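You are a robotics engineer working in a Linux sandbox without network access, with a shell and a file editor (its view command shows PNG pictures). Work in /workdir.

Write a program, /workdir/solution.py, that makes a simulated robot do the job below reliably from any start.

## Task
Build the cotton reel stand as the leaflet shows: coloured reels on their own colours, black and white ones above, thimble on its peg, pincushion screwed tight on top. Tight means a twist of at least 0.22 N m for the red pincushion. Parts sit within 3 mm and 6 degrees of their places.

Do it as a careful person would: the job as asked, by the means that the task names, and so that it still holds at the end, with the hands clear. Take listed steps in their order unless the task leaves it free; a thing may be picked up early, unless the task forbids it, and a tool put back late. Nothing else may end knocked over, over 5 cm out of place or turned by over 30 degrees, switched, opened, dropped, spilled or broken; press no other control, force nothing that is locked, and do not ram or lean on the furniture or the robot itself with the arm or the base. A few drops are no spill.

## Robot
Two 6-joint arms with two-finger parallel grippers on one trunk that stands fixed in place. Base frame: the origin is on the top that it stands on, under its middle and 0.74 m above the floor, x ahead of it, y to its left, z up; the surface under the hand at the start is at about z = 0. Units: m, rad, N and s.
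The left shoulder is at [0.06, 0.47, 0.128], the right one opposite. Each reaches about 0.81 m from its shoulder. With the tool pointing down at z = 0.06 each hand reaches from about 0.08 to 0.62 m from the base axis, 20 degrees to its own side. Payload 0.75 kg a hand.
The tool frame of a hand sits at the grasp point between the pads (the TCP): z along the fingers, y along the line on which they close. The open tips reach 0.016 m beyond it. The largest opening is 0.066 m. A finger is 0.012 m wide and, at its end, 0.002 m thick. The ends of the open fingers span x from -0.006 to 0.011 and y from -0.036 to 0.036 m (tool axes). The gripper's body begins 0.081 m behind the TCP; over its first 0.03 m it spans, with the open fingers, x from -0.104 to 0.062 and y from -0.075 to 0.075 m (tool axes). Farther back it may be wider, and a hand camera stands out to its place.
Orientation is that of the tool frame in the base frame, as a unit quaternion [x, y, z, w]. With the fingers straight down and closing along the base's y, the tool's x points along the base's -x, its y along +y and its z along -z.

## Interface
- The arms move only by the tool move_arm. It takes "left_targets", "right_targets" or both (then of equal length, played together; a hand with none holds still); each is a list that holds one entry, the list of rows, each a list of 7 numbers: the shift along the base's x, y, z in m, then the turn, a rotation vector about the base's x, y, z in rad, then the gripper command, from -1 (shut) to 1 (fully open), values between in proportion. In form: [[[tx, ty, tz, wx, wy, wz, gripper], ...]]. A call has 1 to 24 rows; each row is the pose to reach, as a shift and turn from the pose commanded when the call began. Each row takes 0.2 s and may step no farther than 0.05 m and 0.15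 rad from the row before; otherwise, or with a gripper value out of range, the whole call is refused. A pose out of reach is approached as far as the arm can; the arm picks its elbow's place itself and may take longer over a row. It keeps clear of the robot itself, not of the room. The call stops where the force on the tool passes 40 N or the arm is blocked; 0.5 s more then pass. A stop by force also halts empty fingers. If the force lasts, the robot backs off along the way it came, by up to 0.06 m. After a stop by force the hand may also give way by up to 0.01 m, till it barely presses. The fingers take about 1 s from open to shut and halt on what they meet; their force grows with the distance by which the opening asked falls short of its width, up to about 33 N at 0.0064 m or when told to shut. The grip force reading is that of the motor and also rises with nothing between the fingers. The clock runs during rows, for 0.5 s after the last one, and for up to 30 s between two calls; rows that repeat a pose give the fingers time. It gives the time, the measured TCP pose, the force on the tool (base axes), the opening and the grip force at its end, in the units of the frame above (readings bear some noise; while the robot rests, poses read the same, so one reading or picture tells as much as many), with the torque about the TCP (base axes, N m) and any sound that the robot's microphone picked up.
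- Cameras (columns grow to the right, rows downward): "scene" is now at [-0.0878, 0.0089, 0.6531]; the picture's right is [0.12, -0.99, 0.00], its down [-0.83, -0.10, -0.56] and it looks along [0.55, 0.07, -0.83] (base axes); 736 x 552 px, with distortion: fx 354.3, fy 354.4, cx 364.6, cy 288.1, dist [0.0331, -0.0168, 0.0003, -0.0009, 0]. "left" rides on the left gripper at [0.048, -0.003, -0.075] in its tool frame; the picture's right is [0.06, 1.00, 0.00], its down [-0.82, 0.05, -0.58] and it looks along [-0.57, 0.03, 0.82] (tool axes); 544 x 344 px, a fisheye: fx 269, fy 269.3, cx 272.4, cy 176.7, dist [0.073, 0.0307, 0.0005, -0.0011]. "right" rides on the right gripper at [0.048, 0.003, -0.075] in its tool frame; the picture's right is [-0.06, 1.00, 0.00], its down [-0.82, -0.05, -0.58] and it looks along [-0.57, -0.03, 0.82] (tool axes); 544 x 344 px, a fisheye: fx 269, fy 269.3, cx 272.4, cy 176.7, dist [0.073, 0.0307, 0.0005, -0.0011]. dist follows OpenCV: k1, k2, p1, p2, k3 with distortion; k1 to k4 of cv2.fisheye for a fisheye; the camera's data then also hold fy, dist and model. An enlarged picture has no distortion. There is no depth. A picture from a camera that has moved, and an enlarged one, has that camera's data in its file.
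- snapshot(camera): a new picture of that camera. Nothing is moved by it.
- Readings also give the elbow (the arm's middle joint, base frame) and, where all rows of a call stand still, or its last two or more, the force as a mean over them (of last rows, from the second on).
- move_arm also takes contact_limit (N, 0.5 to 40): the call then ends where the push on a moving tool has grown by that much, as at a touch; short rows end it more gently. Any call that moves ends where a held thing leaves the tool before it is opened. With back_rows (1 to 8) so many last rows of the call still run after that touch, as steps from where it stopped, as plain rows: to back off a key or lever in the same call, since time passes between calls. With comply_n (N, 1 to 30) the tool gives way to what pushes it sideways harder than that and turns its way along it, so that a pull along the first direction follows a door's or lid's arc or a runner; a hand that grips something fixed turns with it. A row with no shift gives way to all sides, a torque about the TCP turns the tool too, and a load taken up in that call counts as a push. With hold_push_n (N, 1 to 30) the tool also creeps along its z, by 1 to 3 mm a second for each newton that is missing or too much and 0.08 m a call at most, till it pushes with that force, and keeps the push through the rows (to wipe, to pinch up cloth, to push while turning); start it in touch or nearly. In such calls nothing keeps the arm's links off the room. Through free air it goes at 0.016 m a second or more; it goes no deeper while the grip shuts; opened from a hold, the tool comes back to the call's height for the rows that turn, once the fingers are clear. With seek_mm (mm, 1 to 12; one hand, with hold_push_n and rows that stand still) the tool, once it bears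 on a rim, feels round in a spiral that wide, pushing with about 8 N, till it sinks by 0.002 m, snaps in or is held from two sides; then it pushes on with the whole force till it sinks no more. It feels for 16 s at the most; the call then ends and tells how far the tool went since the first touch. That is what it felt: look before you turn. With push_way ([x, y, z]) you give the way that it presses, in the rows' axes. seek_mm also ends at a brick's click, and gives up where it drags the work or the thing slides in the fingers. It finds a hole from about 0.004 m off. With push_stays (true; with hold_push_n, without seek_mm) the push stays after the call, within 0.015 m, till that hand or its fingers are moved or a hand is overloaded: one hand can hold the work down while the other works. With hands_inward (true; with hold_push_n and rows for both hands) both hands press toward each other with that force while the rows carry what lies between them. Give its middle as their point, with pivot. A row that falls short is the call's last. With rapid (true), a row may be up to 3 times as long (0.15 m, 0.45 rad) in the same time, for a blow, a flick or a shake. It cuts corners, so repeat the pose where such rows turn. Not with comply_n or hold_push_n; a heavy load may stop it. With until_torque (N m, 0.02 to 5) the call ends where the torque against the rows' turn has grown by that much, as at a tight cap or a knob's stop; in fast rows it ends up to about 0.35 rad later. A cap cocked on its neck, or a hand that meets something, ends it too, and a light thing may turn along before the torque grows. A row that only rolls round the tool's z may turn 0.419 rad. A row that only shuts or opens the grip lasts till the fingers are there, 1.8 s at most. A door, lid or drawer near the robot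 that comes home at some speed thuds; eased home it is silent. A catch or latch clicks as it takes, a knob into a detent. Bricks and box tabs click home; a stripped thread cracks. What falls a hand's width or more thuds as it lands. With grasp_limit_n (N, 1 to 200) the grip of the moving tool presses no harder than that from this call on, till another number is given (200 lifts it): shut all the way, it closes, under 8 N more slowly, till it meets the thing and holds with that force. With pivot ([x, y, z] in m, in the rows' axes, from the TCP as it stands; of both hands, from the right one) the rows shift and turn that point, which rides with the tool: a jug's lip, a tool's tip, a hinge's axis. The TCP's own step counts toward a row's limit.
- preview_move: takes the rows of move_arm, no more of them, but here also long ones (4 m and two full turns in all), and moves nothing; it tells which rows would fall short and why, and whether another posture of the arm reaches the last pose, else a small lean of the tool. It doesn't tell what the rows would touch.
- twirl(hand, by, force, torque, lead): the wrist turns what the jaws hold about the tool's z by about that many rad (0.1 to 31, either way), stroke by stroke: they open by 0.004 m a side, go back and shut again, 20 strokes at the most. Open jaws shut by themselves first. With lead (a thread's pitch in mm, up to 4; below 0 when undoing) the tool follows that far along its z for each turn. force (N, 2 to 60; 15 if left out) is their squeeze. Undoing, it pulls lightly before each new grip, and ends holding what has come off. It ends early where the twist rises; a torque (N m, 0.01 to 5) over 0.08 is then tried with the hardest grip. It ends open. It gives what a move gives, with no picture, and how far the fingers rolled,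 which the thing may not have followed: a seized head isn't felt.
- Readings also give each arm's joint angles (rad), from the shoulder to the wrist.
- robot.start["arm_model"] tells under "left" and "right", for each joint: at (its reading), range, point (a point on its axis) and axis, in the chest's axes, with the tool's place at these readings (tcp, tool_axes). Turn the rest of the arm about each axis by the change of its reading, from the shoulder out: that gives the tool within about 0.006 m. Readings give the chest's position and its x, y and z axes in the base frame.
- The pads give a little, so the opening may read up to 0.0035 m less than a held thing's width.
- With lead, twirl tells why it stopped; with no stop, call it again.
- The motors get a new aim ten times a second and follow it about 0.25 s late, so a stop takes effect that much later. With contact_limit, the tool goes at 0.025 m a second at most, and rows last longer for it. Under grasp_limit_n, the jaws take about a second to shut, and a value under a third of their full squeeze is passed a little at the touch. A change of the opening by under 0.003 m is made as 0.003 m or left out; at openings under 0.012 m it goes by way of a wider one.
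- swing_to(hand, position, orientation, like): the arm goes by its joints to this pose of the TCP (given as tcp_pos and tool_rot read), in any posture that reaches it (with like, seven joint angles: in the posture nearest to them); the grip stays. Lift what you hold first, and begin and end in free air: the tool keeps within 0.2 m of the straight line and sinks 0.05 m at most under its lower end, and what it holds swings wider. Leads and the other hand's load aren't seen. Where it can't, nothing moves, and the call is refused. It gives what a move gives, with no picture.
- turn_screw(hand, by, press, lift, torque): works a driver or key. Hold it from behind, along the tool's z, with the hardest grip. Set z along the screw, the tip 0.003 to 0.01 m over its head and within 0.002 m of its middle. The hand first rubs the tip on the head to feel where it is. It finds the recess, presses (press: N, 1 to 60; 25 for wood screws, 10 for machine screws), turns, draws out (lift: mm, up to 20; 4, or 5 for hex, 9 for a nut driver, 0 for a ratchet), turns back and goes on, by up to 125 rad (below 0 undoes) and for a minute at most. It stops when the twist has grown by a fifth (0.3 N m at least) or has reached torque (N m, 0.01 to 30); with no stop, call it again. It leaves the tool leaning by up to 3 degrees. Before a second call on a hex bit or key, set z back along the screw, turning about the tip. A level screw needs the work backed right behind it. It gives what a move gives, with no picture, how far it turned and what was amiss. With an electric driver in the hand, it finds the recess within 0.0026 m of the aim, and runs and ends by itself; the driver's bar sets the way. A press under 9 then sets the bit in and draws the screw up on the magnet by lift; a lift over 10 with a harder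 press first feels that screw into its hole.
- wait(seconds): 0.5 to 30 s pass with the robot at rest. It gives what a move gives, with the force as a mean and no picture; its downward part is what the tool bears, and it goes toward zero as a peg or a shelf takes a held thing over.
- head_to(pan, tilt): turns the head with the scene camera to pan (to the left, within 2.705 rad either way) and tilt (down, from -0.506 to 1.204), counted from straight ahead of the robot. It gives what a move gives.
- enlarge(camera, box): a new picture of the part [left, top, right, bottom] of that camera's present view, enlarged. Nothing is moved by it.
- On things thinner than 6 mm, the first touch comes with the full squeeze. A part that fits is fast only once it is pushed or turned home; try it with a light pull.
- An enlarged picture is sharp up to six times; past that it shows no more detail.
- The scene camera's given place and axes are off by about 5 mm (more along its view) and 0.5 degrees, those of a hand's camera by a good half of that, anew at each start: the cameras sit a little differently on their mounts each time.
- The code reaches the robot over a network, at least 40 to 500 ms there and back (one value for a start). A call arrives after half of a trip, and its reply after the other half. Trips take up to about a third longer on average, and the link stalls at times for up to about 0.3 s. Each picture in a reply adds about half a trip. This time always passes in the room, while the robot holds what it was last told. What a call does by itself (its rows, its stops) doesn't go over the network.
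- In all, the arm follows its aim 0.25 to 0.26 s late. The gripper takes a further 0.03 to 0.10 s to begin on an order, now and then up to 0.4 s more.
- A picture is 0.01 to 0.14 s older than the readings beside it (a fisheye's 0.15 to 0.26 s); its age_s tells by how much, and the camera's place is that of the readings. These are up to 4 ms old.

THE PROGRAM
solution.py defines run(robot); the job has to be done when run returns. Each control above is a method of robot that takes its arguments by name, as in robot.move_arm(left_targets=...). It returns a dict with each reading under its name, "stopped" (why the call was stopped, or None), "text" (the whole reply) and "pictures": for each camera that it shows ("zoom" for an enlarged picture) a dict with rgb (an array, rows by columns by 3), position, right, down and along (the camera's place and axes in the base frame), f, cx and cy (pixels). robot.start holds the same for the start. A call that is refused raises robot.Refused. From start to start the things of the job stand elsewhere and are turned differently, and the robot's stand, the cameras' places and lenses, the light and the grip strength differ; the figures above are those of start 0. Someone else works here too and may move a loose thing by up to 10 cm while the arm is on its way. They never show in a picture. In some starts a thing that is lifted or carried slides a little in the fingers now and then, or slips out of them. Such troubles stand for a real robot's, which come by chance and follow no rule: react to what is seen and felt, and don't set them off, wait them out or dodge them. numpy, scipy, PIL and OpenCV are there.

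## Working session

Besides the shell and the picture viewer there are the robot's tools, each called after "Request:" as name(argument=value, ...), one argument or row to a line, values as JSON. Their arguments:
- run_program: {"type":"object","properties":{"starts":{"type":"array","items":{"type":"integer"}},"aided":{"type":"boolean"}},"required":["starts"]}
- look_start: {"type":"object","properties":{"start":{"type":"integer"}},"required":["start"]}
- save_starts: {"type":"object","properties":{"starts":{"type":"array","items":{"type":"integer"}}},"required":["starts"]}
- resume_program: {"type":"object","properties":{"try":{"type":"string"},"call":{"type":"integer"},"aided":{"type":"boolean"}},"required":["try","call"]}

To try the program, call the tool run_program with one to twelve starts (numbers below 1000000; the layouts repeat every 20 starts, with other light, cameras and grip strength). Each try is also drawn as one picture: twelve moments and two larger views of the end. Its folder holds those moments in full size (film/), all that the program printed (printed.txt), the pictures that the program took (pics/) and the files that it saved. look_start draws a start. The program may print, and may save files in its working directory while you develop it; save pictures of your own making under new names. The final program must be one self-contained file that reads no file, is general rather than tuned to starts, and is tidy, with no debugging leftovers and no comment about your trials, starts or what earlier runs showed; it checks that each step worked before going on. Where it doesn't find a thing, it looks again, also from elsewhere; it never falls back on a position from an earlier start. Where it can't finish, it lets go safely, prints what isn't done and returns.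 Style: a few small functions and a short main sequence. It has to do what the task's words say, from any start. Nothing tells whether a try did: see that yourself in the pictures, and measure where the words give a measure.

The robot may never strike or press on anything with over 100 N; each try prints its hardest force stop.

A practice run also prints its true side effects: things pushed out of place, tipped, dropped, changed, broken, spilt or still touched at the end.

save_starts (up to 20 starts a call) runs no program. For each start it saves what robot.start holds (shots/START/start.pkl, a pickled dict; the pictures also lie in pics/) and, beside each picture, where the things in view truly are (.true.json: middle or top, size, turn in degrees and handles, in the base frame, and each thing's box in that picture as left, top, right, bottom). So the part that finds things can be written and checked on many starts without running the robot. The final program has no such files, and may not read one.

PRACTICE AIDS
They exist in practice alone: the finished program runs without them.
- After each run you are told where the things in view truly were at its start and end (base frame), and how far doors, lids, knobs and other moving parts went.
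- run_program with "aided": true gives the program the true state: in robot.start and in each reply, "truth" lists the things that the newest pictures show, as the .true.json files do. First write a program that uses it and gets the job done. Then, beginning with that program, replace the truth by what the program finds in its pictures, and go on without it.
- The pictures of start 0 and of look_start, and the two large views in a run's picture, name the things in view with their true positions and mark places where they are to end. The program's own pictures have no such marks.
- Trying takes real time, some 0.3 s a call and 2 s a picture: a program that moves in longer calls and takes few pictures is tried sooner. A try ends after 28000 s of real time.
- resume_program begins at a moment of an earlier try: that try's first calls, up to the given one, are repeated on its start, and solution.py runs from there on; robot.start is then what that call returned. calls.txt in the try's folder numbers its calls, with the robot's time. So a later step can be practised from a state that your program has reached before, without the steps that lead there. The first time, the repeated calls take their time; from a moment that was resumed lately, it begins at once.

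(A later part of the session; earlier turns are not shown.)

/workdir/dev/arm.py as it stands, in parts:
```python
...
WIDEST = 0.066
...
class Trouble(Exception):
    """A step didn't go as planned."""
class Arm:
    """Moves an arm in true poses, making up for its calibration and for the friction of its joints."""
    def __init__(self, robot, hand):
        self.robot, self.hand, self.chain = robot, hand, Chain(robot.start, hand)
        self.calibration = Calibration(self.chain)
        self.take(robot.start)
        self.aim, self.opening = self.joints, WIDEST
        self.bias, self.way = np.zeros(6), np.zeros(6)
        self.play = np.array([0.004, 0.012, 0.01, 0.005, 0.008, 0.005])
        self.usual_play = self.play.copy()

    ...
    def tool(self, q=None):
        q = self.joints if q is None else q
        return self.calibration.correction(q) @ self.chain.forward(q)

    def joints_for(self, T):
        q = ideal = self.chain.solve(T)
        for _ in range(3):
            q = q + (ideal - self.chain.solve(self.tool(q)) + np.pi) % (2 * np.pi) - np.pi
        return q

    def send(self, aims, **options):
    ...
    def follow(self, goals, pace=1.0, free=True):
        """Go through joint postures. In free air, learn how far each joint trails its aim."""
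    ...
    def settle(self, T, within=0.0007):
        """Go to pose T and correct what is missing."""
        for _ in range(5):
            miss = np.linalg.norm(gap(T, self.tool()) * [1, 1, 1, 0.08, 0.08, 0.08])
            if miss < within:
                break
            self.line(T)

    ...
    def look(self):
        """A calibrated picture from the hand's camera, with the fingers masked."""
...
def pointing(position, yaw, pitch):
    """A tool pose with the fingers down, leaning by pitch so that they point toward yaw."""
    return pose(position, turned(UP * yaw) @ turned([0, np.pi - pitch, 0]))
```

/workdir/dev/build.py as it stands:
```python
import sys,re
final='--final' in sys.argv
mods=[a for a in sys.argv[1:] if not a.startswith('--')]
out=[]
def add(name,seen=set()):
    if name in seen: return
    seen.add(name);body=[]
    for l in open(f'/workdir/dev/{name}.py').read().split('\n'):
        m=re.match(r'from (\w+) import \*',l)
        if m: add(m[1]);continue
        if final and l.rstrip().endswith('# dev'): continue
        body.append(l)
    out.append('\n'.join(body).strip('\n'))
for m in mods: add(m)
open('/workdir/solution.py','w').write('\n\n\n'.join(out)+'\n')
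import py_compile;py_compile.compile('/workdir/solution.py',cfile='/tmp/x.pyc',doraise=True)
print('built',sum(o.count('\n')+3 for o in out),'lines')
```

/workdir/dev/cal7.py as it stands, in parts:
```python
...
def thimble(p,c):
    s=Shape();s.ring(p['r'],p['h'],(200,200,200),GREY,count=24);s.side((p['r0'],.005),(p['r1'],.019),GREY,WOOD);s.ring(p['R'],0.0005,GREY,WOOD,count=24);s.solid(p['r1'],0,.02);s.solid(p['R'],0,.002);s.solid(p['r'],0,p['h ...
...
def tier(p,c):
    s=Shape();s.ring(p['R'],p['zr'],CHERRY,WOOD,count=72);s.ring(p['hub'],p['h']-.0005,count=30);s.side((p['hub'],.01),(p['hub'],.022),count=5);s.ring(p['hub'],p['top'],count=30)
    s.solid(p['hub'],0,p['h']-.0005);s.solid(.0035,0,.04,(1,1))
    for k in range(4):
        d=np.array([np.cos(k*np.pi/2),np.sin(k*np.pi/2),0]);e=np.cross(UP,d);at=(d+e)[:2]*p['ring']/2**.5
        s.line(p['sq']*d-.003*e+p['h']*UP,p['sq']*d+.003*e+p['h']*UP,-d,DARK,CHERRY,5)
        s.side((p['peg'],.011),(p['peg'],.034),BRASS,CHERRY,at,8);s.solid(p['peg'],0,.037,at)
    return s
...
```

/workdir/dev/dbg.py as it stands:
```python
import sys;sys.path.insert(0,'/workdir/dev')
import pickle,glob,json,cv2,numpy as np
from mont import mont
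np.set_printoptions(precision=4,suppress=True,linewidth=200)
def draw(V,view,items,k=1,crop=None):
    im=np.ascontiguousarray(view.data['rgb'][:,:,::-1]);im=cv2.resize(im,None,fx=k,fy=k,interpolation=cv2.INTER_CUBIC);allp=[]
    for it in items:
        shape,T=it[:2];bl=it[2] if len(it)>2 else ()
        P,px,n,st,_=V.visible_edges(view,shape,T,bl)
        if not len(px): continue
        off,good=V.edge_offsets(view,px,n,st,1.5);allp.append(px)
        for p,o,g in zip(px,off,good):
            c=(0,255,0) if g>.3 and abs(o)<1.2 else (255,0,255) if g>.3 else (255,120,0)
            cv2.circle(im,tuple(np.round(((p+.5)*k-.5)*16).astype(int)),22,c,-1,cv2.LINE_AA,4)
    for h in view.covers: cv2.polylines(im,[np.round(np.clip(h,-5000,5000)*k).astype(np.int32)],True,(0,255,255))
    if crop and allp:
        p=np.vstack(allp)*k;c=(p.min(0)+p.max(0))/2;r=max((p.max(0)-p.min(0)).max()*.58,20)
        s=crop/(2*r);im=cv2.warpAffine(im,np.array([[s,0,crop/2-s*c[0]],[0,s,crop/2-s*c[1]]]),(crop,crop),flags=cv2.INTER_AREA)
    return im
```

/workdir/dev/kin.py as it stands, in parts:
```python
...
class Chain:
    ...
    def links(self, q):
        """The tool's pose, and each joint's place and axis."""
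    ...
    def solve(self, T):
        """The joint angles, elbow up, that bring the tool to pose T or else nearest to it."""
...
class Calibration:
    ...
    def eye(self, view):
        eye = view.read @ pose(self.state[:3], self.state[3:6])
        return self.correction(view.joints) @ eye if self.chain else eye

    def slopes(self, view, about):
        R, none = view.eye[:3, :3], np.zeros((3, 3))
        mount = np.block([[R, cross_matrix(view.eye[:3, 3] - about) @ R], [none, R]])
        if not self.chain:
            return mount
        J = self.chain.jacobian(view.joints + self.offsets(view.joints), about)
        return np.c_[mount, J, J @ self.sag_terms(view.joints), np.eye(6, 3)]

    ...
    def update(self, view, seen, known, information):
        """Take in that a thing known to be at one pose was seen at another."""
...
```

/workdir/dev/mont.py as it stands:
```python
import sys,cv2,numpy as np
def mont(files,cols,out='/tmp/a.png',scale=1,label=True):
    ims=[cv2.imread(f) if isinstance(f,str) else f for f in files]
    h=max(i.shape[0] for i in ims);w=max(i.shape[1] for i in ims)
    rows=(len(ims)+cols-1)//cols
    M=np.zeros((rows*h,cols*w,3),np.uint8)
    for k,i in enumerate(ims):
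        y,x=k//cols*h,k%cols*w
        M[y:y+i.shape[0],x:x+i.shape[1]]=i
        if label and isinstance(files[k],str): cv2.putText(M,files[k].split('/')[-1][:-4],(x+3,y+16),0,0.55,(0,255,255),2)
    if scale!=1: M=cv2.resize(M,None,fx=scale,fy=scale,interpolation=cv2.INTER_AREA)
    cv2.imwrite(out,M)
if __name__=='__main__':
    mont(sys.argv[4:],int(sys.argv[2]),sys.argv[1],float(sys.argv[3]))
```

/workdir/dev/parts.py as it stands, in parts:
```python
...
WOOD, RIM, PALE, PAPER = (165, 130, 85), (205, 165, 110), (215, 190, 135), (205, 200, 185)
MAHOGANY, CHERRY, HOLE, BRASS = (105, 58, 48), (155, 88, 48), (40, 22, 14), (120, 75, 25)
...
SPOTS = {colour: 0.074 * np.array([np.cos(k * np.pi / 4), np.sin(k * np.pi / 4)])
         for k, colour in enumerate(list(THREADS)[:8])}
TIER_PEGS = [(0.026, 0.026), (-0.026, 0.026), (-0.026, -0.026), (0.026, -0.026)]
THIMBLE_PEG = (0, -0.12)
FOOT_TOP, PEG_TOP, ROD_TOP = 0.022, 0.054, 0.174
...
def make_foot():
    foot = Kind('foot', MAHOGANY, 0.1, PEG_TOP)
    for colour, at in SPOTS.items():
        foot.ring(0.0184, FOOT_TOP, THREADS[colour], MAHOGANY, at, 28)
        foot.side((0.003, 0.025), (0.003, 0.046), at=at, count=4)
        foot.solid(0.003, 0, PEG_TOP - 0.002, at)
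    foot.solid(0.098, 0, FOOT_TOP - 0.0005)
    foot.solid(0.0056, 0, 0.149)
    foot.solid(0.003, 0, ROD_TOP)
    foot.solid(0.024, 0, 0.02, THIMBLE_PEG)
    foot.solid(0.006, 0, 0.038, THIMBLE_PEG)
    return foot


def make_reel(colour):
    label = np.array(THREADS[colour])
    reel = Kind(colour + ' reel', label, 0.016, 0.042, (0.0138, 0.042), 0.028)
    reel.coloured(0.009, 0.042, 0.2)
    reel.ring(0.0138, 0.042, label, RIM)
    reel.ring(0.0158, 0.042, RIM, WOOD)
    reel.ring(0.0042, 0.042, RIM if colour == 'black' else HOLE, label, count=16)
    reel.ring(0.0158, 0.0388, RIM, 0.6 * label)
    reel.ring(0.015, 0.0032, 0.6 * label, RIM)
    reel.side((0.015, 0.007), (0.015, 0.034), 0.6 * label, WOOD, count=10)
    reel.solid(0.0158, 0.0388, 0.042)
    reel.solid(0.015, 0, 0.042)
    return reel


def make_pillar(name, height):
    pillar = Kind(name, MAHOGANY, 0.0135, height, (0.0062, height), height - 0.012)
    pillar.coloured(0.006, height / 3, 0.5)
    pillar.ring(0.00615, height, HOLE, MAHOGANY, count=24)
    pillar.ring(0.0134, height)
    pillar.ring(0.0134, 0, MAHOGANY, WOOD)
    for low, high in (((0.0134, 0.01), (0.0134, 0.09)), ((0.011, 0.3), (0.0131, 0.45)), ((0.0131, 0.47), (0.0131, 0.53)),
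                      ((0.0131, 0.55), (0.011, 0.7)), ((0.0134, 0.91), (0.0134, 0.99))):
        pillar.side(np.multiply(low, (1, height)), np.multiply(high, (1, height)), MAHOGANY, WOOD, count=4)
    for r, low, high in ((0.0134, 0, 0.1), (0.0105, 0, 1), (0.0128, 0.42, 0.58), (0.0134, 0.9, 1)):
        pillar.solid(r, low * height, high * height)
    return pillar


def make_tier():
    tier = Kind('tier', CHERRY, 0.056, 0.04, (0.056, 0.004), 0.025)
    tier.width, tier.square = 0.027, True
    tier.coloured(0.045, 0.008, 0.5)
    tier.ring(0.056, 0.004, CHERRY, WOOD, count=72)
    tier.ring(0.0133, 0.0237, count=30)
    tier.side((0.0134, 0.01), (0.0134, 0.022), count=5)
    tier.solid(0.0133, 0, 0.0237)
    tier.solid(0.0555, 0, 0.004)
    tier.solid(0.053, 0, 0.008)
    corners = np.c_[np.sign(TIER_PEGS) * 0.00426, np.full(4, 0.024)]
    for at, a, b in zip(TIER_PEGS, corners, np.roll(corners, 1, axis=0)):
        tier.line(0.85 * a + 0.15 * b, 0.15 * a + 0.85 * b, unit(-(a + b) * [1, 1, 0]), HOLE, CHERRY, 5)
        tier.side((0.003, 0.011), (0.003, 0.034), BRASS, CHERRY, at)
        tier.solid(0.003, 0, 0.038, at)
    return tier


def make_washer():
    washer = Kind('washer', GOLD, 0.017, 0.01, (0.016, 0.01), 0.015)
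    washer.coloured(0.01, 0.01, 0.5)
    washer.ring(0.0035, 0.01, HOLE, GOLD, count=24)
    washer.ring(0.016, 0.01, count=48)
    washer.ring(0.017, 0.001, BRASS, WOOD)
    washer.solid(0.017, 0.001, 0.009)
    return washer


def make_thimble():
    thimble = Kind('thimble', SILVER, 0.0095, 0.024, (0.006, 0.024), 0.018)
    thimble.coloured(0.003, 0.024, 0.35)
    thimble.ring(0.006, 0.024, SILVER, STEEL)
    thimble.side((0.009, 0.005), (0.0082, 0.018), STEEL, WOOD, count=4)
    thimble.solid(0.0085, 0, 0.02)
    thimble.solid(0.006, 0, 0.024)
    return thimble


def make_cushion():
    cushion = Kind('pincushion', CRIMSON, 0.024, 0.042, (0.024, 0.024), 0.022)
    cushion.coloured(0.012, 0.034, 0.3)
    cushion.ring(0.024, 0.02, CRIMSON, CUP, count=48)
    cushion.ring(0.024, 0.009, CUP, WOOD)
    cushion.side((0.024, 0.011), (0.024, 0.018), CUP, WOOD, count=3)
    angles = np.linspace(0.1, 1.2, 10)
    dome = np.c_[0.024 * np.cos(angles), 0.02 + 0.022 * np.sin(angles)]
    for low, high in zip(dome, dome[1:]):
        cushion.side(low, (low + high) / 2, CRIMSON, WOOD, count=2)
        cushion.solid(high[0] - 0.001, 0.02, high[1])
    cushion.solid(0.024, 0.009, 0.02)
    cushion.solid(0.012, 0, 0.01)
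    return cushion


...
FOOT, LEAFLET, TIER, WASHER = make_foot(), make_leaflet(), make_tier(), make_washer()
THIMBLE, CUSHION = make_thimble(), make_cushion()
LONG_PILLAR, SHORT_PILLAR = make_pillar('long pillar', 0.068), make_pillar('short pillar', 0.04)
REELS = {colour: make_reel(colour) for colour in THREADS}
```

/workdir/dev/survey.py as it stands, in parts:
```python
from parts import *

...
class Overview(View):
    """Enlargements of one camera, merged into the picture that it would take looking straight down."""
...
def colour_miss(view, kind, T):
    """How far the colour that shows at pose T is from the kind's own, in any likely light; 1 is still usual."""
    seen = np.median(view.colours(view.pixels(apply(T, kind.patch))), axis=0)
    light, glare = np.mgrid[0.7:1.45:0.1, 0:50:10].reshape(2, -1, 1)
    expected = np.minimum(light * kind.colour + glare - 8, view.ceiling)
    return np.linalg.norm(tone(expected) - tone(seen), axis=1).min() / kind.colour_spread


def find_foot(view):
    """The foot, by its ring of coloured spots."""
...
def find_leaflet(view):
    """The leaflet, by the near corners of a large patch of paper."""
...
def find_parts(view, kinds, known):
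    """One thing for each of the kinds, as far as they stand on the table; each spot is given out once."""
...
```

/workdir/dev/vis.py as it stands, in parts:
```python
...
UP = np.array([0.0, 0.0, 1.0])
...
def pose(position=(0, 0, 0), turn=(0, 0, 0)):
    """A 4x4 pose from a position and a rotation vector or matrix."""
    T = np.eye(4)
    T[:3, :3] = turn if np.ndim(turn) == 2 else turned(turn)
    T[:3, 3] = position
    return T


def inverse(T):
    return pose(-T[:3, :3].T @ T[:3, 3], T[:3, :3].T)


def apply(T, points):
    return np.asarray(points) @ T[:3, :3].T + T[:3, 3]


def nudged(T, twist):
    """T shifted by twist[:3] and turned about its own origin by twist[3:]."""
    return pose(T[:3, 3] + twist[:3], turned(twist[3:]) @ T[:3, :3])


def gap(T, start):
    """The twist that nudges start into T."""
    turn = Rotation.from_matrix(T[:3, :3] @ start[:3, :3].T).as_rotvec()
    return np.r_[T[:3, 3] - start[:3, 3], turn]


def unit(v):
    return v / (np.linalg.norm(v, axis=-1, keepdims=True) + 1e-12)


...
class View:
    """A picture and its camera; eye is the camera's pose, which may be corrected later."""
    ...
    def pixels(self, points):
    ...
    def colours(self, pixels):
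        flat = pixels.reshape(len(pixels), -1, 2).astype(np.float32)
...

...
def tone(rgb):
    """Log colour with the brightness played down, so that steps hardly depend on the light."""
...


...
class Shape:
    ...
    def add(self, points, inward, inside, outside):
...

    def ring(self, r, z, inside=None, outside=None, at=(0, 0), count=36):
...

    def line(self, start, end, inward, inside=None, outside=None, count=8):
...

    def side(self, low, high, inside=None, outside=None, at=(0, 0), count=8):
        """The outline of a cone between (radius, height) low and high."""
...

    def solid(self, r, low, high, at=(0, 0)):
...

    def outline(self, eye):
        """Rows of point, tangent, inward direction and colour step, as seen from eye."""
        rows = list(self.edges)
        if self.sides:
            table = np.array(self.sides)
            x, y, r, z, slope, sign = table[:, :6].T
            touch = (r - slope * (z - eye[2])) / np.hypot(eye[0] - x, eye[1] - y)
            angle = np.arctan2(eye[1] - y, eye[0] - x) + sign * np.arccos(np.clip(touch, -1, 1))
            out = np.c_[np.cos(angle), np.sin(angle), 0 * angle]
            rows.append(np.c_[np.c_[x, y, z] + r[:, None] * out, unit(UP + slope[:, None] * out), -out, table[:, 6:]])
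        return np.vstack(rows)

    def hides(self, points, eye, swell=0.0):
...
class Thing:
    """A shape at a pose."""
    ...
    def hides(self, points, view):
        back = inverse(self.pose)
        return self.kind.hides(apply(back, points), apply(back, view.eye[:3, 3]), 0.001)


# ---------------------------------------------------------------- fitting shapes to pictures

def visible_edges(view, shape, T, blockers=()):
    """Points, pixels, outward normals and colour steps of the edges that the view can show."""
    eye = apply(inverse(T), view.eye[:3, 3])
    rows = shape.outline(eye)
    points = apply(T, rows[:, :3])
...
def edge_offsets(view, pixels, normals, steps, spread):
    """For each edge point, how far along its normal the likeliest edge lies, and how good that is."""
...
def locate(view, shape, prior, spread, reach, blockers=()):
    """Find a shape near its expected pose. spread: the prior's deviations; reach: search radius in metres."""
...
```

```bash
cd /workdir; python3 - <<'E'
s=open('dev/survey.py').read()
s=s.replace('''    return np.linalg.norm(tone(expected) - tone(seen), axis=1).min() / kind.colour_spread
''','''    unusual = 0.3 * abs(light - 1) + glare / 600
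    return np.linalg.norm(np.c_[tone(expected) - tone(seen), unusual], axis=1).min() / kind.colour_spread
''')
open('dev/survey.py','w').write(s)
E
python3 - <<'E'
import sys;sys.path.insert(0,'/workdir/dev')
from dbg import *
from survey import *
import vis,io,contextlib
maps=pickle.load(open('/tmp/maps.pkl','rb'));ims=[]
for n in (4,8,3,6):
    st,pics,q=pickle.load(open(f'/workdir/runs/007_start{n}/log.pkl','rb'));v=Overview(pics[1:]);v.eye=maps[n][0].eye
    with contextlib.redirect_stdout(io.StringIO()): t=find_parts(v,[TIER],[Thing(FOOT,maps[n][1])])[0]
    tr=[x for x in maps[n][2] if 'tier' in x['name']][0]
    print(t.pose[:3,3],np.degrees(gap(t.pose,pose())[5]),tr['centre'],tr['yaw']%90)
    ims.append(draw(vis,v,[(TIER,t.pose)],3,450))
mont(ims,4,'/tmp/m.png')
E
```

```text
[ 0.2844 -0.4395  0.0002] 39.108217758819556 [0.278, -0.436, 0.02] 39.0
[ 0.2534 -0.4216  0.0002] 8.520997316659512 [0.251, -0.418, 0.02] 9.0
[ 0.1845 -0.3146  0.0001] 85.97248653971968 [0.182, -0.312, 0.02] 86.0
[ 0.0929 -0.2834  0.0002] 77.21083886564146 [0.093, -0.283, 0.02] 77.0
```

View /tmp/m.png

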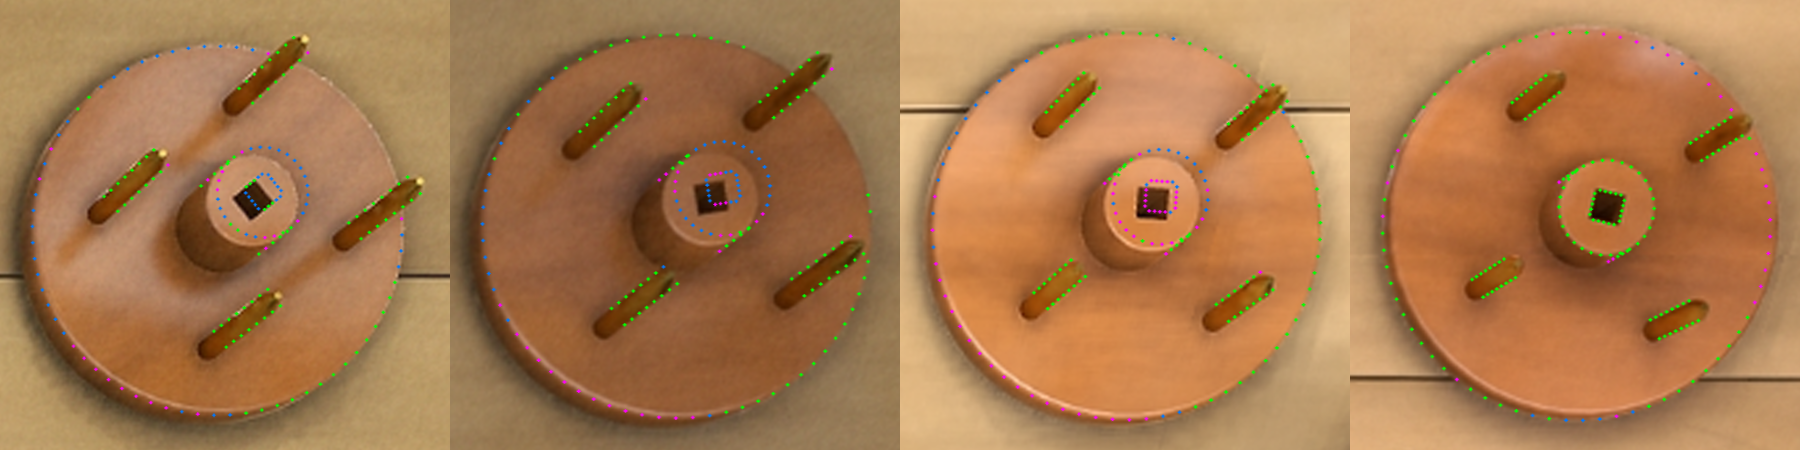

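```bash
cd /workdir; python3 - <<'E'
import sys;sys.path.insert(0,'/workdir/dev')
from dbg import *
from survey import *
import vis,io,contextlib
maps=pickle.load(open('/tmp/maps.pkl','rb'));rows=[]
core=make_tier();core.edges=core.edges[1:]
for n in range(10):
    v,F,tr=maps[n];tr=[x for x in tr if 'tier' in x['name']][0]
    P=pose([*tr['centre'][:2],0],[0,0,np.radians(tr['yaw'])]);T,s,_=locate(v,core,P,[.002,.002,.0003,.002,.002,.02],.003)
    d=unit((T[:3,3]-v.eye[:3,3])*[1,1,0]);t=np.linalg.norm((T[:3,3]-v.eye[:3,3])[:2])/v.eye[2,3];a0=np.arctan2(d[1],d[0])
    r=np.arange(.045,.072,.0001);prof=[]
    for a in (0,np.pi/2,np.pi,-np.pi/2):
        A=a0+a+np.linspace(-.12,.12,9);pts=T[:3,3]+r[:,None,None]*np.c_[np.cos(A),np.sin(A),0*A]
        c=v.colours(v.pixels(pts)).mean(1);g=np.linalg.norm(c[8:]-c[:-8],axis=1);g=cv2.GaussianBlur(g[:,None],(1,11),0)[:,0]
        pk=[i for i in range(1,len(g)-1) if g[i]>g[i-1] and g[i]>=g[i+1] and g[i]>.4*g.max()]
        prof.append([round(float(r[i+4]*1e3),1) for i in pk])
    print(n,tr['size'],'%.2f t=%.2f'%(s,t),prof)
E
```

```text
0 [0.112, 0.112, 0.04] 0.75 t=0.58 [[60.8, 63.4], [56.1, 59.1], [50.9], [55.8, 60.9]]
1 [0.112, 0.112, 0.04] 0.72 t=0.67 [[62.8], [56.1], [50.2], [55.6, 58.9]]
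2 [0.112, 0.112, 0.04] 0.70 t=0.89 [[64.6, 66.6], [56.2, 59.1], [48.2], [56.2]]
3 [0.112, 0.112, 0.04] 0.71 t=0.63 [[62.7, 65.8, 68.3], [55.9, 58.9], [48.4, 50.4], [55.8]]
4 [0.112, 0.112, 0.04] 0.71 t=0.88 [[65.0], [56.1, 59.6], [48.2, 57.0], [55.9, 59.4]]
5 [0.112, 0.112, 0.04] 0.70 t=0.64 [[62.4], [56.2], [50.4], [56.2, 61.5]]
6 [0.112, 0.112, 0.04] 0.72 t=0.50 [[60.9], [56.4, 59.2], [51.5, 54.4], [55.8]]
7 [0.112, 0.112, 0.04] 0.70 t=0.75 [[63.8], [56.1, 59.3], [49.7], [55.9, 60.6]]
8 [0.112, 0.112, 0.04] 0.69 t=0.84 [[64.5], [55.5, 59.3], [46.5, 48.7], [56.1, 59.2, 61.3]]
9 [0.112, 0.112, 0.04] 0.69 t=0.80 [[63.9], [55.9], [49.0, 57.5, 59.5], [55.8, 61.5]]
```

```bash
cd /workdir; python3 - <<'E'
s=open('dev/vis.py').read()
s=s.replace('''    def outline(self, eye):''','''    def include(self, other, T):
        """Add the edges and cylinders of another shape, standing upright at pose T."""
        R, lift = T[:3, :3], T[2, 3]
        self.edges += [np.c_[apply(T, e[:, :3]), e[:, 3:6] @ R.T, e[:, 6:9] @ R.T, e[:, 9:]] for e in other.edges]
        self.sides += [[*apply(T, [x, y, 0])[:2], r, z + lift, *rest] for x, y, r, z, *rest in other.sides]
        self.solids += [[*apply(T, [x, y, 0])[:2], r, low + lift, high + lift] for x, y, r, low, high in other.solids]

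    def outline(self, eye):''')
s=s.replace('''        return self.kind.hides(apply(back, points), apply(back, view.eye[:3, 3]), 0.001)
''','''        return self.kind.hides(apply(back, points), apply(back, view.eye[:3, 3]), 0.001)

    def posts(self):
        """Upright cylinders that contain it, as rows of x, y, radius and top."""
        x, y, r, low, high = np.array(self.kind.solids).T
        lean = np.linalg.norm(self.pose[:2, 2])
        levels = np.linspace(high, low, 1 if lean < 0.1 else 4)
        return np.vstack([np.insert(apply(self.pose, np.c_[x, y, z]) + np.outer(lean * r, UP), 2, r, axis=1) for z in levels])
''')
open('dev/vis.py','w').write(s)

s=open('dev/parts.py').read()
s=s.replace("(0.0138, 0.042), 0.028)","(0.0138, 0.042), 0.024)").replace("(0.0062, height), height - 0.012)","(0.0062, height), height - 0.015)")
s=s.replace("(0.056, 0.004), 0.025)","(0.0553, 0.0085), 0.021)").replace("(0.016, 0.01), 0.015)","(0.016, 0.01), 0.012)").replace("(0.006, 0.024), 0.018)","(0.006, 0.024), 0.015)").replace("(0.024, 0.024), 0.022)","(0.024, 0.024), 0.017)")
s=s.replace("    tier.ring(0.056, 0.004, CHERRY, WOOD, count=72)\n","    tier.ring(0.0553, 0.0085, count=60)\n").replace("    tier.solid(0.0555, 0, 0.004)\n    tier.solid(0.053, 0, 0.008)\n","    tier.solid(0.0555, 0, 0.008)\n")
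s=s.replace("    foot.solid(0.098,","    foot.side((0.003, 0.155), (0.003, 0.171), count=8)\n    foot.solid(0.098,")
s=s.replace("    thimble.coloured","    thimble.width = 0.018\n    thimble.coloured")
s+='''

class Step:
    """A part's seat in the foot's frame, and the height of the tip of the peg or rod that it goes over."""

    def __init__(self, kind, at, height, tip):
        self.kind, self.seat, self.tip = kind, pose([*at, height]), tip


STEPS = [Step(THIMBLE, THIMBLE_PEG, 0.02, 0.038), Step(LONG_PILLAR, (0, 0), FOOT_TOP, ROD_TOP),
         *[Step(REELS[colour], at, FOOT_TOP, PEG_TOP) for colour, at in SPOTS.items()],
         Step(TIER, (0, 0), 0.09, ROD_TOP), Step(SHORT_PILLAR, (0, 0), 0.114, ROD_TOP),
         *[Step(REELS[colour], at, 0.098, 0.13) for colour, at in zip(['black', 'white'] * 2, TIER_PEGS)],
         Step(WASHER, (0, 0), 0.154, ROD_TOP), Step(CUSHION, (0, 0), 0.164, ROD_TOP)]
'''
open('dev/parts.py','w').write(s)

s=open('dev/arm.py').read()
s=s.replace("from parts import *","from survey import *")
s=s.replace('''        q = ideal = self.chain.solve(T)
        for _ in range(3):
            q = q + (ideal - self.chain.solve(self.tool(q)) + np.pi) % (2 * np.pi) - np.pi
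        return q
''','''        q, ideal = self.posture(T), self.chain.solve(T)
        for _ in range(2):
            q = q + (ideal - self.chain.solve(self.tool(q)) + np.pi) % (2 * np.pi) - np.pi
        return q

    def posture(self, T):
        """A quick estimate of joints_for, good enough for planning."""
        state = self.calibration.state
        return self.chain.solve(pose(T[:3, 3] - state[15:], T[:3, :3])) - state[6:12]

    def allows(self, q):
        low, high = self.chain.limits.T
        return bool(np.all((q > np.maximum(low + 0.12, [-2.2, -2, 0.5, -2.2, 0.25, -4])) & (q < high - 0.1)) and q[3] < 2.2)

    def body(self, q, spheres):
        """The given spheres of the hand and some along the forearm, in the base frame, at a posture."""
        state = self.calibration.state
        T, points, _ = self.chain.links(q + state[6:12])
        middles = np.r_[apply(T, spheres[:, :3]), np.linspace(points[2], points[4], 8)] + state[15:]
        return np.c_[middles, np.r_[spheres[:, 3], np.full(8, 0.04)]]
''')
open('dev/arm.py','w').write(s)
E
cat > dev/plan.py <<'E'
from arm import *


# ---------------------------------------------------------------- planning

PAD = np.array([0.004, 0, 0.008])
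ROOM_TO_GRIP, ROOM_TO_LET_GO = 0.016, 0.008


def hand_spheres(opening, load=None):
    """The hand, and a thing that it holds, as rows of x, y, z and radius in the tool frame."""
    rows = [[0.048, 0, -0.078, 0.02], [-0.05, 0, -0.11, 0.026], [-0.08, 0, -0.11, 0.026]]
    rows += [[0, 0, z, 0.042] for z in (-0.14, -0.17, -0.2)]
    rows += [[x, y, -0.102, 0.024] for x in (-0.012, 0.012) for y in np.linspace(-0.057, 0.057, 7)]
    for z in (0.013, 0.007, 0, -0.008, -0.018, -0.03, -0.045, -0.062):
        r, back, front = (np.interp(-z, [-0.016, 0.034, 0.055], sizes)
                          for sizes in ([0.0015, 0.01, 0.015], [-0.001, -0.005, -0.01], [0.0105, 0.02, 0.022]))
        rows += [[x, side * (opening / 2 + r), z, r] for x in (back + r, front - r) for side in (-1, 1)]
    if load:
        r, height = load.kind.radius, load.kind.height
        angle = np.arange(0, 2 * np.pi, 0.008 / r)
        rims = [[f * r * np.cos(a), f * r * np.sin(a), z] for a in angle for f, z in ((1, 0), (0.5, 0), (1, height))]
        rows += [[*point, 0] for point in apply(load.pose, rims)]
    return np.array(rows)


def clearance(spheres, posts):
    """How far the spheres stay from the posts and the table."""
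    aside = np.hypot(spheres[:, :1] - posts[:, 0], spheres[:, 1:2] - posts[:, 1]) - posts[:, 2]
    above = spheres[:, 2:3] - posts[:, 3]
    away = np.where((aside > 0) & (above > 0), np.hypot(aside, above), np.maximum(aside, above))
    return min((away.min(axis=1) - spheres[:, 3]).min(), 4 * (spheres[:, 2] - spheres[:, 3]).min())


def holding(kind, pitch):
    """The pose of a part in the tool frame when it is gripped at this pitch."""
    return pose(PAD) @ inverse(pointing(UP * kind.grip, 0, pitch))


def raised(T, height):
    return nudged(T, [0, 0, height, 0, 0, 0])


def backed_off(T, distance=0.075):
    return nudged(T, np.r_[distance * unit(UP - T[:3, 2]), 0, 0, 0])


def best_spin(arm, kind, place, held, posts, rise=None):
    """The merit and pose of the best of the part's equal turns at a place; rise is given for putting it down."""
    spheres = hand_spheres(kind.width + (ROOM_TO_LET_GO if rise else ROOM_TO_GRIP))
    best = -np.inf, None
    for spin in np.radians(range(0, 360, 90 if kind.square else 15)):
        part = place @ pose(turn=UP * spin)
        T = part @ inverse(held)
        postures = [arm.posture(there) for there in (T, raised(T, rise) if rise else backed_off(T))]
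        if all(map(arm.allows, postures)) and abs(postures[1] - postures[0]).max() < 1.2:
            room = min(clearance(arm.body(q, spheres), posts) for q in postures)
            q = postures[0]
            merit = min(room, 0.007) + 0.1 * min(room, 0.025) - 0.0015 * abs(q[3]) - 0.001 * abs(q[5])
            merit -= 0.006 * max(0.9 - postures[1][2], 0)
            if room > 0.002 and merit > best[0]:
                best = merit, part
    return best


def grips(arms, kind, place, posts, pitches, rise=None):
    """The merits of all arms and pitches with which a part can be taken from, or put on, a place."""
    options = {(arm, pitch): best_spin(arm, kind, place, holding(kind, np.radians(pitch)), posts, rise)[0]
               for arm in arms for pitch in pitches}
    return {key: merit - 0.0001 * abs(key[1] - pitches[0]) for key, merit in options.items() if merit > -np.inf}


def shared_grip(taking, putting):
    """The best arm and pitch that serve for both, or None."""
    return max((key for key in taking if key in putting), key=lambda key: taking[key] + putting[key], default=None)


def lifted(arm, q, height, reach):
    """A posture with the tool at least that high and the wrist at most that far from the shoulder."""
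    T = arm.tool(q)
    T[2, 3] = max(T[2, 3], height)
    wrist = apply(T, [0, 0, -arm.chain.lengths[2]]) - arm.chain.shoulder
    out, limit = np.hypot(*wrist[:2]), np.sqrt(max(reach ** 2 - wrist[2] ** 2, 0.02))
    T[:2, 3] += wrist[:2] * (np.clip(out, 0.14, limit) / out - 1)
    return arm.posture(T)


def route(arm, goal, posts, load=None, margin=0.02):
    """Postures that lead to the goal posture clear of everything, as low as that allows."""
    spheres, start, best = hand_spheres(arm.opening if load is None else arm.width, load), arm.joints, (-np.inf, None)
    ends = [arm.tool(q)[:3, 3] for q in (start, goal)]
    slack = [min(clearance(arm.body(q, spheres), posts) - 0.002, margin) for q in (start, goal)]
    for height, reach in [(h, r) for h in (0, 0.13, 0.17, 0.21, 0.25, 0.29, 0.33) for r in (0.585, 0.45, 0.35)]:
        first, last = (lifted(arm, q, height, 0.585) for q in (start, goal))
        way = [first, lifted(arm, (first + last) / 2, height, reach), last, goal]
        if not all(map(arm.allows, way[:-1])):
            continue
        room = np.inf
        for a, b in zip([start] + way, way):
            for q in np.linspace(a, b, int(abs(b - a).max() / 0.05) + 2)[1:]:
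                body = arm.body(q, spheres)
                near = min(s + 0.2 * np.linalg.norm(arm.tool(q)[:3, 3] - end) for s, end in zip(slack, ends))
                room = min(room, clearance(body, posts) - min(near, margin))
                if room < min(best[0], 0):
                    break
        if room >= 0:
            return way
        best = max(best, (room, way), key=lambda option: option[0])
    if best[0] < -0.6 * margin:
        raise Trouble(f'there is no clear way for the {arm.hand} arm')
    return best[1]
E
cat > dev/devlog.py <<'E'
import time as _time # dev
_T0 = _time.time() # dev
_N = [0] # dev
def log(*a): # dev
    np.set_printoptions(precision=2, suppress=True, linewidth=250) # dev
    with open('log.txt', 'a') as f: print('%4d' % (_time.time() - _T0), *['%.2f' % x if isinstance(x, (float, np.floating)) else x for x in a], file=f) # dev
def mm(g): return np.r_[g[:3] * 1e3, np.degrees(g[3:])].round(1) # dev
def keep(name, view, items): # dev
    import pickle # dev
    _N[0] += 1 # dev
    im = np.ascontiguousarray(np.asarray(view.data['rgb'])[:, :, ::-1]); k = 2 if im.shape[1] < 600 else 1 # dev
    im = cv2.resize(im, None, fx=k, fy=k, interpolation=cv2.INTER_CUBIC) # dev
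    for shape, T, bl in items: # dev
        P, px, n, st, _ = visible_edges(view, shape, T, bl) # dev
        if len(px): # dev
            for p, o, g in zip(px, *edge_offsets(view, px, n, st, 1.5)): # dev
                cv2.circle(im, tuple(np.round(((p + .5) * k - .5) * 16).astype(int)), 20, (0, 255, 0) if g > .3 and abs(o) < 1.2 else (255, 0, 255) if g > .3 else (255, 120, 0), -1, cv2.LINE_AA, 4) # dev
    for h in view.covers: cv2.polylines(im, [np.round(np.clip(h, -5000, 5000) * k).astype(np.int32)], True, (0, 255, 255)) # dev
    cv2.imwrite('k%03d_%s.jpg' % (_N[0], name.replace(' ', '_')), im) # dev
    d = dict(view.data); d['rgb'] = cv2.imencode('.png', np.asarray(d['rgb']))[1] # dev
    pickle.dump((d, view.eye, view.covers, [(getattr(s, 'name', ''), T, [(b.kind.name, b.pose) for b in bl]) for s, T, bl in items]), open('k%03d.pkl' % _N[0], 'wb')) # dev
    return 'k%03d' % _N[0] # dev
E
cat > dev/cell.py <<'E'
from plan import *
from devlog import *


# ---------------------------------------------------------------- what is known of the table

ROBOT_POSTS = np.array([[-0.02, 0, 0.06, 0.7], [0, 0, 0.06, 0.05]])


def flat(T, height=None):
    """The nearest upright pose."""
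    yaw = np.arctan2(T[1, 0] - T[0, 1], T[0, 0] + T[1, 1])
    return pose([*T[:2, 3], T[2, 3] if height is None else height], UP * yaw)


class Cell:
    """The robot and the things before it: the stand as far as it is built, the loose parts and the rest."""

    def __init__(self, robot):
        self.robot, self.arms = robot, [Arm(robot, hand) for hand in ('left', 'right')]
        self.stand, self.loose, self.others = Thing(make_foot(), None), [], []
        self.scene, self.scene_error = None, None

    def things(self, without=None):
        return [thing for thing in [self.stand, *self.loose, *self.others] if thing is not without]

    def posts(self, without=None):
        bases = [[*arm.chain.shoulder[:2], r, top] for arm in self.arms for r, top in ((0.115, 0.02), (0.07, 0.17))]
        return np.vstack([ROBOT_POSTS, bases, *[thing.posts() for thing in self.things(without)]])

    def travel(self, arm, T, load=None, margin=0.02):
        """Bring a hand to a pose, after parking the other one."""
        for other in self.arms:
            if other is not arm and not other.parked:
                self.park(other)
        arm.parked = False
        way = route(arm, arm.joints_for(T), self.posts(), load, margin)
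        arm.follow(way[:-1] + [0.9 * way[-1] + 0.1 * way[-2], way[-1]])

    def park(self, arm):
        goal = arm.joints_for(pointing([0.3, arm.chain.shoulder[1], 0.28], 0, 0.25))
        known = self.stand.pose is not None
        arm.follow(route(arm, goal, self.posts()) if known else [lifted(arm, arm.joints, 0.26, 0.57), goal])
        arm.parked = True

    def overview(self):
        for arm in self.arms:
            if not arm.parked:
                self.park(arm)
        if self.scene is None:
            self.robot.head_to(pan=0, tilt=1.0)
            self.scene = View(self.robot.snapshot(camera='scene')['pictures']['scene'])
        width, height = self.scene.size
        return Overview([self.enlarge([left, top], [0.283 * width, 0.283 * height])
                         for top in np.linspace(0.235, 0.706, 3) * height for left in np.linspace(0, 0.717, 4) * width])

    def enlarge(self, corner, size):
        box = np.round(np.r_[corner, np.add(corner, size)]).astype(int)
        return self.robot.enlarge(camera='scene', box=box.tolist())['pictures']['zoom']

    def survey(self, kinds):
        """Find the stand, the leaflet and the loose parts anew. The foot also calibrates the scene camera."""
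        view = self.overview()
        if self.scene_error is None:
            T, score, _ = find_foot(view)
            if score < 0.4:
                raise Trouble('the foot was not found')
            self.stand.pose = flat(T, 0)
            self.scene_error = self.stand.pose @ inverse(T)
        view.eye = self.scene_error @ view.read
        self.others = find_leaflet(view)
        self.loose = find_parts(view, kinds, [self.stand, *self.others])
        self.map = view
        log('survey', len(self.loose), 'of', len(kinds), 'foot', mm(gap(self.stand.pose, pose())), keep('map', view, [(t.kind, t.pose, []) for t in self.things()])) # dev

    def watch_stand(self, arm=None, load=None):
        """Follow small moves of the stand with the scene camera."""
        size = self.scene.size / 4.5
        middle = self.scene.pixels(apply(self.stand.pose, [0, 0, 0.04]))
        view = View(self.enlarge(np.clip(middle - size / 2, 0, self.scene.size - size), size))
        view.eye = self.scene_error @ view.read
        if arm:
            body = arm.body(arm.joints, hand_spheres(arm.width, load))
            for part in (body[:-8], np.r_[body[5:6], body[-8:]]):
                corners = part[:, None, :3] + (part[:, None, 3:] + 0.002) * np.r_[np.eye(3), -np.eye(3)] * 1.2
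                view.covers.append(cv2.convexHull(view.pixels(corners.reshape(-1, 3)).astype(np.float32))[:, 0])
        T, score, _ = locate(view, self.stand.kind, self.stand.pose, [0.005, 0.005, 1e-4, 1e-4, 1e-4, 0.05], 0.012)
        log(' watch', score, mm(gap(T, self.stand.pose)), keep('watch', view, [(self.stand.kind, T, [])])) # dev
        if score < 0.25:
            raise Trouble('the stand is not where it was')
        self.stand.pose = flat(T, 0)

    def calibrate(self, arm):
        """Look at the foot from several sides to learn where the hand and its camera truly are."""
        foot, calibration = self.stand.pose, arm.calibration
        azimuth, good = np.arctan2(*(foot[:2, 3] - arm.chain.shoulder[:2])[::-1]), 0
        for yaw, pitch in np.radians([(0, 15), (55, 5), (35, 30), (0, 35), (-35, 30), (-55, 5), (0, 0), (0, 20)]):
            T = self.viewpoint(arm, azimuth + yaw, pitch, 0.05 if good < 2 else 0.025)
            if T is None:
                continue
            self.travel(arm, T, margin=0.04 if good < 2 else 0.02)
            view = arm.look()
            H = calibration.slopes(view, foot[:3, 3])
            spread = np.sqrt(np.diag(H @ calibration.cover @ H.T)) + 0.002
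            T, score, information = locate(view, FOOT, foot, spread, min(2.5 * spread[:3].max(), 0.06), self.loose)
            log(' cal', arm.hand, score, mm(gap(T, foot)), keep('cal', view, [(FOOT, T, self.loose)])) # dev
            if score > 0.45:
                calibration.update(view, T, foot, information)
                good += 1
        log(' state', calibration.state * 1e3) # dev
        if good < 3:
            raise Trouble(f'the {arm.hand} hand does not see the foot')

    def viewpoint(self, arm, yaw, pitch, room):
        """The nearest safe pose, turned like this, from which the hand's camera sees the foot."""
        ray = pointing([0, 0, 0], yaw, pitch + 0.38)[:3, 2]
        for distance in np.arange(0.21, 0.45, 0.015):
            T = pointing(self.stand.pose[:3, 3] - distance * ray, yaw, pitch) @ pose([-0.048, 0, 0.075])
            q = arm.posture(T)
            if arm.allows(q) and clearance(arm.body(q, hand_spheres(WIDEST)), self.posts()) > room:
                return T

    def free_spots(self, thing):
        """Upright poses on bare table with room round them, the nearest to both arms first."""
        grid = np.mgrid[0.1:0.5:0.02, -0.3:0.31:0.02].reshape(2, -1).T
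        posts = self.posts(thing)
        room = (np.linalg.norm(grid[:, None] - posts[:, :2], axis=2) - posts[:, 2]).min(axis=1) - thing.kind.radius
        reach = np.max([np.linalg.norm(grid - arm.chain.shoulder[:2], axis=1) for arm in self.arms], axis=0)
        order = np.argsort(np.maximum(reach, 0.52) - 2 * np.minimum(room, 0.07))
        return [pose([*grid[i], 0]) for i in order if room[i] > 0.025]
E
cat > dev/job.py <<'E'
from cell import *


# ---------------------------------------------------------------- handling the parts

HOVER = 0.015


def pitches_for(kind):
    return [0, 4, 8] if kind is CUSHION else [20, 10, 0, 28, 36, 44]


def pick(cell, arm, thing, pitch):
    """Take a part from the table. Gives it as a thing in the tool frame."""
    kind, held = thing.kind, holding(thing.kind, np.radians(pitch))
    place = best_spin(arm, kind, thing.pose, held, cell.posts())[1]
    arm.opening = min(kind.width + ROOM_TO_GRIP, WIDEST)
    cell.travel(arm, backed_off(place @ inverse(held)))
    view = arm.look()
    spread = [0.005, 0.005, 0.0012, 0.005, 0.005, 0.05 if kind.square else 1e-4]
    T, score, _ = locate(view, kind, place, spread, 0.012, cell.things(thing))
    log('pick', kind.name, arm.hand, pitch, score, mm(gap(T, place)), keep('pick ' + kind.name, view, [(kind, T, cell.things(thing))])) # dev
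    if score < 0.25:
        raise Trouble(f'the {kind.name} is not where it was')
    thing.pose = flat(T)
    goal = thing.pose @ inverse(held)
    arm.line(backed_off(goal, 0.012))
    arm.line(goal)
    arm.settle(goal, 0.0012)
    log('  at', mm(gap(arm.tool(), goal))) # dev
    arm.grip(0, grasp_limit_n=15)
    log('  width', arm.width * 1e3, arm.reply[arm.hand + '_finger_force']) # dev
    if abs(arm.width + 0.002 - kind.width) > 0.005:
        raise Trouble(f'the {kind.name} was not gripped')
    load = Thing(kind, inverse(arm.tool()) @ thing.pose)
    load.pose[1, 3] -= apply(load.pose, UP * kind.grip)[1]
    cell.loose.remove(thing)
    arm.line(backed_off(goal))
    return load


def check_load(arm, view, load):
    """See how the part sits in the fingers."""
    expected = arm.tool() @ load.pose
    spread = [0.002, 0.002, 0.002, 0.03, 0.03, 0.03 if load.kind.square else 1e-3]
    T, score, information = locate(view, load.kind, expected, spread, 0.006)
    new = inverse(arm.tool()) @ T
    log('  load', score, mm(gap(new, load.pose)), 'sd', mm(np.sqrt(np.diag(np.linalg.inv(information + np.diag(1 / np.square(spread))))))) # dev
    if score < 0.2:
        raise Trouble(f'the {load.kind.name} is not in the hand')
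    load.pose = new
    return Thing(load.kind, T)


def put_on(cell, arm, load, step):
    """Bring the held part over its peg and lower it onto its seat."""
    kind, rise = load.kind, step.tip - step.seat[2, 3]
    place = best_spin(arm, kind, cell.stand.pose @ step.seat, load.pose, cell.posts(), rise + HOVER)[1]
    seat = inverse(cell.stand.pose) @ place
    cell.travel(arm, raised(place @ inverse(load.pose), rise + HOVER), load)
    for attempt in range(4):
        cell.watch_stand(arm, load)
        view = arm.look()
        held = check_load(arm, view, load)
        spread = [0.001, 0.001, 0.0007, 0.002, 0.002, 0.01]
        stand, score, _ = locate(view, cell.stand.kind, cell.stand.pose, spread, 0.002, [held])
        log('  stand', score, mm(gap(stand @ seat, cell.stand.pose @ seat)), keep('put ' + kind.name, view, [(kind, held.pose, []), (cell.stand.kind, stand, [held])])) # dev
        goal = flat((stand if score > 0.25 else cell.stand.pose) @ seat) @ inverse(load.pose)
        arm.line(raised(goal, rise + 0.008))
        arm.line(raised(goal, rise + 0.003))
        arm.settle(raised(goal, rise + 0.003))
        log('  over', mm(gap(arm.tool(), raised(goal, rise + 0.003))), np.array(arm.reply[arm.hand + '_force'])) # dev
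        if kind is CUSHION:
            return goal
        depth = min(0.009, rise)
        arm.line(raised(goal, rise - depth), 0.004, free=False)
        lag = gap(arm.tool(), raised(goal, rise - depth))
        log('  enter', mm(lag), np.array(arm.reply[arm.hand + '_force'])) # dev
        if lag[2] < 0.004:
            arm.line(raised(goal, -0.0005), 0.008, free=False)
            lag = gap(arm.tool(), goal)
            log('  seat', mm(lag), np.array(arm.reply[arm.hand + '_force'])) # dev
            return goal
        arm.line(raised(goal, rise + HOVER))
    raise Trouble(f'the {kind.name} does not go on')


def let_go(arm, kind, rise):
    arm.grip(arm.width + 0.002 + ROOM_TO_LET_GO)
    arm.line(raised(arm.tool(), rise), 0.012)


def put_down(cell, arm, load, spot):
    """Stand the held part on the table."""
    place = best_spin(arm, load.kind, spot, load.pose, cell.posts(), 0.06)[1]
    cell.travel(arm, raised(place @ inverse(load.pose), 0.06), load)
    check_load(arm, arm.look(), load)
    arm.line(raised(place @ inverse(load.pose), 0.006))
    arm.line(raised(place @ inverse(load.pose), -0.001), free=False)
    cell.loose.append(Thing(load.kind, flat(arm.tool() @ load.pose, 0)))
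    let_go(arm, load.kind, 0.06)


def fetch(cell, step):
    """Get the step's part into a hand that can put it on, by way of a free spot if need be."""
    kind, pitches = step.kind, pitches_for(step.kind)
    rise = step.tip - step.seat[2, 3] + HOVER
    putting = grips(cell.arms, kind, cell.stand.pose @ step.seat, cell.posts(), pitches, rise)
    for _ in range(3):
        choices = [(grips(cell.arms, kind, thing.pose, cell.posts(), [*pitches, 20, 28, 36]), thing)
                   for thing in cell.loose if thing.kind is kind]
        if not choices:
            raise Trouble(f'no {kind.name} was found')
        taking, thing = max(choices, key=lambda choice: shared_grip(choice[0], putting) is not None)
        grip = shared_grip(taking, putting)
        log('plan', kind.name, {(a.hand[0], p): round(m * 1e3) for (a, p), m in taking.items()}, {(a.hand[0], p): round(m * 1e3) for (a, p), m in putting.items()}) # dev
        if grip:
            return grip[0], pick(cell, grip[0], thing, grip[1])
        for spot in cell.free_spots(thing)[:12]:
            first = shared_grip(taking, grips(cell.arms, kind, spot, cell.posts(thing), [*pitches, 20, 28, 36], 0.06))
            posts = np.r_[cell.posts(thing), Thing(kind, spot).posts()]
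            if first and shared_grip(grips(cell.arms, kind, spot, posts, pitches), putting):
                put_down(cell, first[0], pick(cell, first[0], thing, first[1]), spot)
                break
        else:
            break
    raise Trouble(f'the {kind.name} cannot be brought to its place')


def fit_part(cell, step):
    arm, load = fetch(cell, step)
    goal = put_on(cell, arm, load, step)
    if step.kind is CUSHION:
        return screw(cell, arm, load, goal)
    let_go(arm, step.kind, step.tip - step.seat[2, 3] + HOVER)
    view = arm.look()
    expected = goal @ load.pose
    T, score, _ = locate(view, step.kind, expected, [0.002, 0.002, 0.002, 0.01, 0.01, 0.05 if step.kind.square else 1e-3], 0.005)
    log('  check', score, mm(gap(T, expected)), keep('check ' + step.kind.name, view, [(step.kind, T, [])])) # dev
    seat = step.seat.copy()
    if step.kind.square:
        seat[:3, :3] = flat(inverse(cell.stand.pose) @ T)[:3, :3]
    cell.stand.kind.include(step.kind, seat)


def screw(cell, arm, load, goal):
    log('screw')


def run(robot):
    cell = Cell(robot)
    try:
        cell.survey([step.kind for step in STEPS])
        for arm in cell.arms:
            cell.calibrate(arm)
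        for step in STEPS:
            fit_part(cell, step)
    except Trouble as trouble:
        log('TROUBLE', trouble) # dev
        print(trouble)
E
python3 - <<'E'
s=open('/workdir/dev/arm.py').read()
s=s.replace("self.aim, self.opening = self.joints, WIDEST","self.aim, self.opening, self.parked = self.joints, WIDEST, False")
open('/workdir/dev/arm.py','w').write(s)
s=open('/workdir/dev/survey.py').read()
s='\n'.join(l for l in s.split('\n') if not l.endswith('# dev'))
open('/workdir/dev/survey.py','w').write(s)
E
python3 dev/build.py job; python3 dev/t_sur.py 3 4 8
```

```text
built 1177 lines
3 foot 0.83 3.6s 18 
4 foot 0.82 3.5s 18 
8 foot 0.83 3.4s 18 
```

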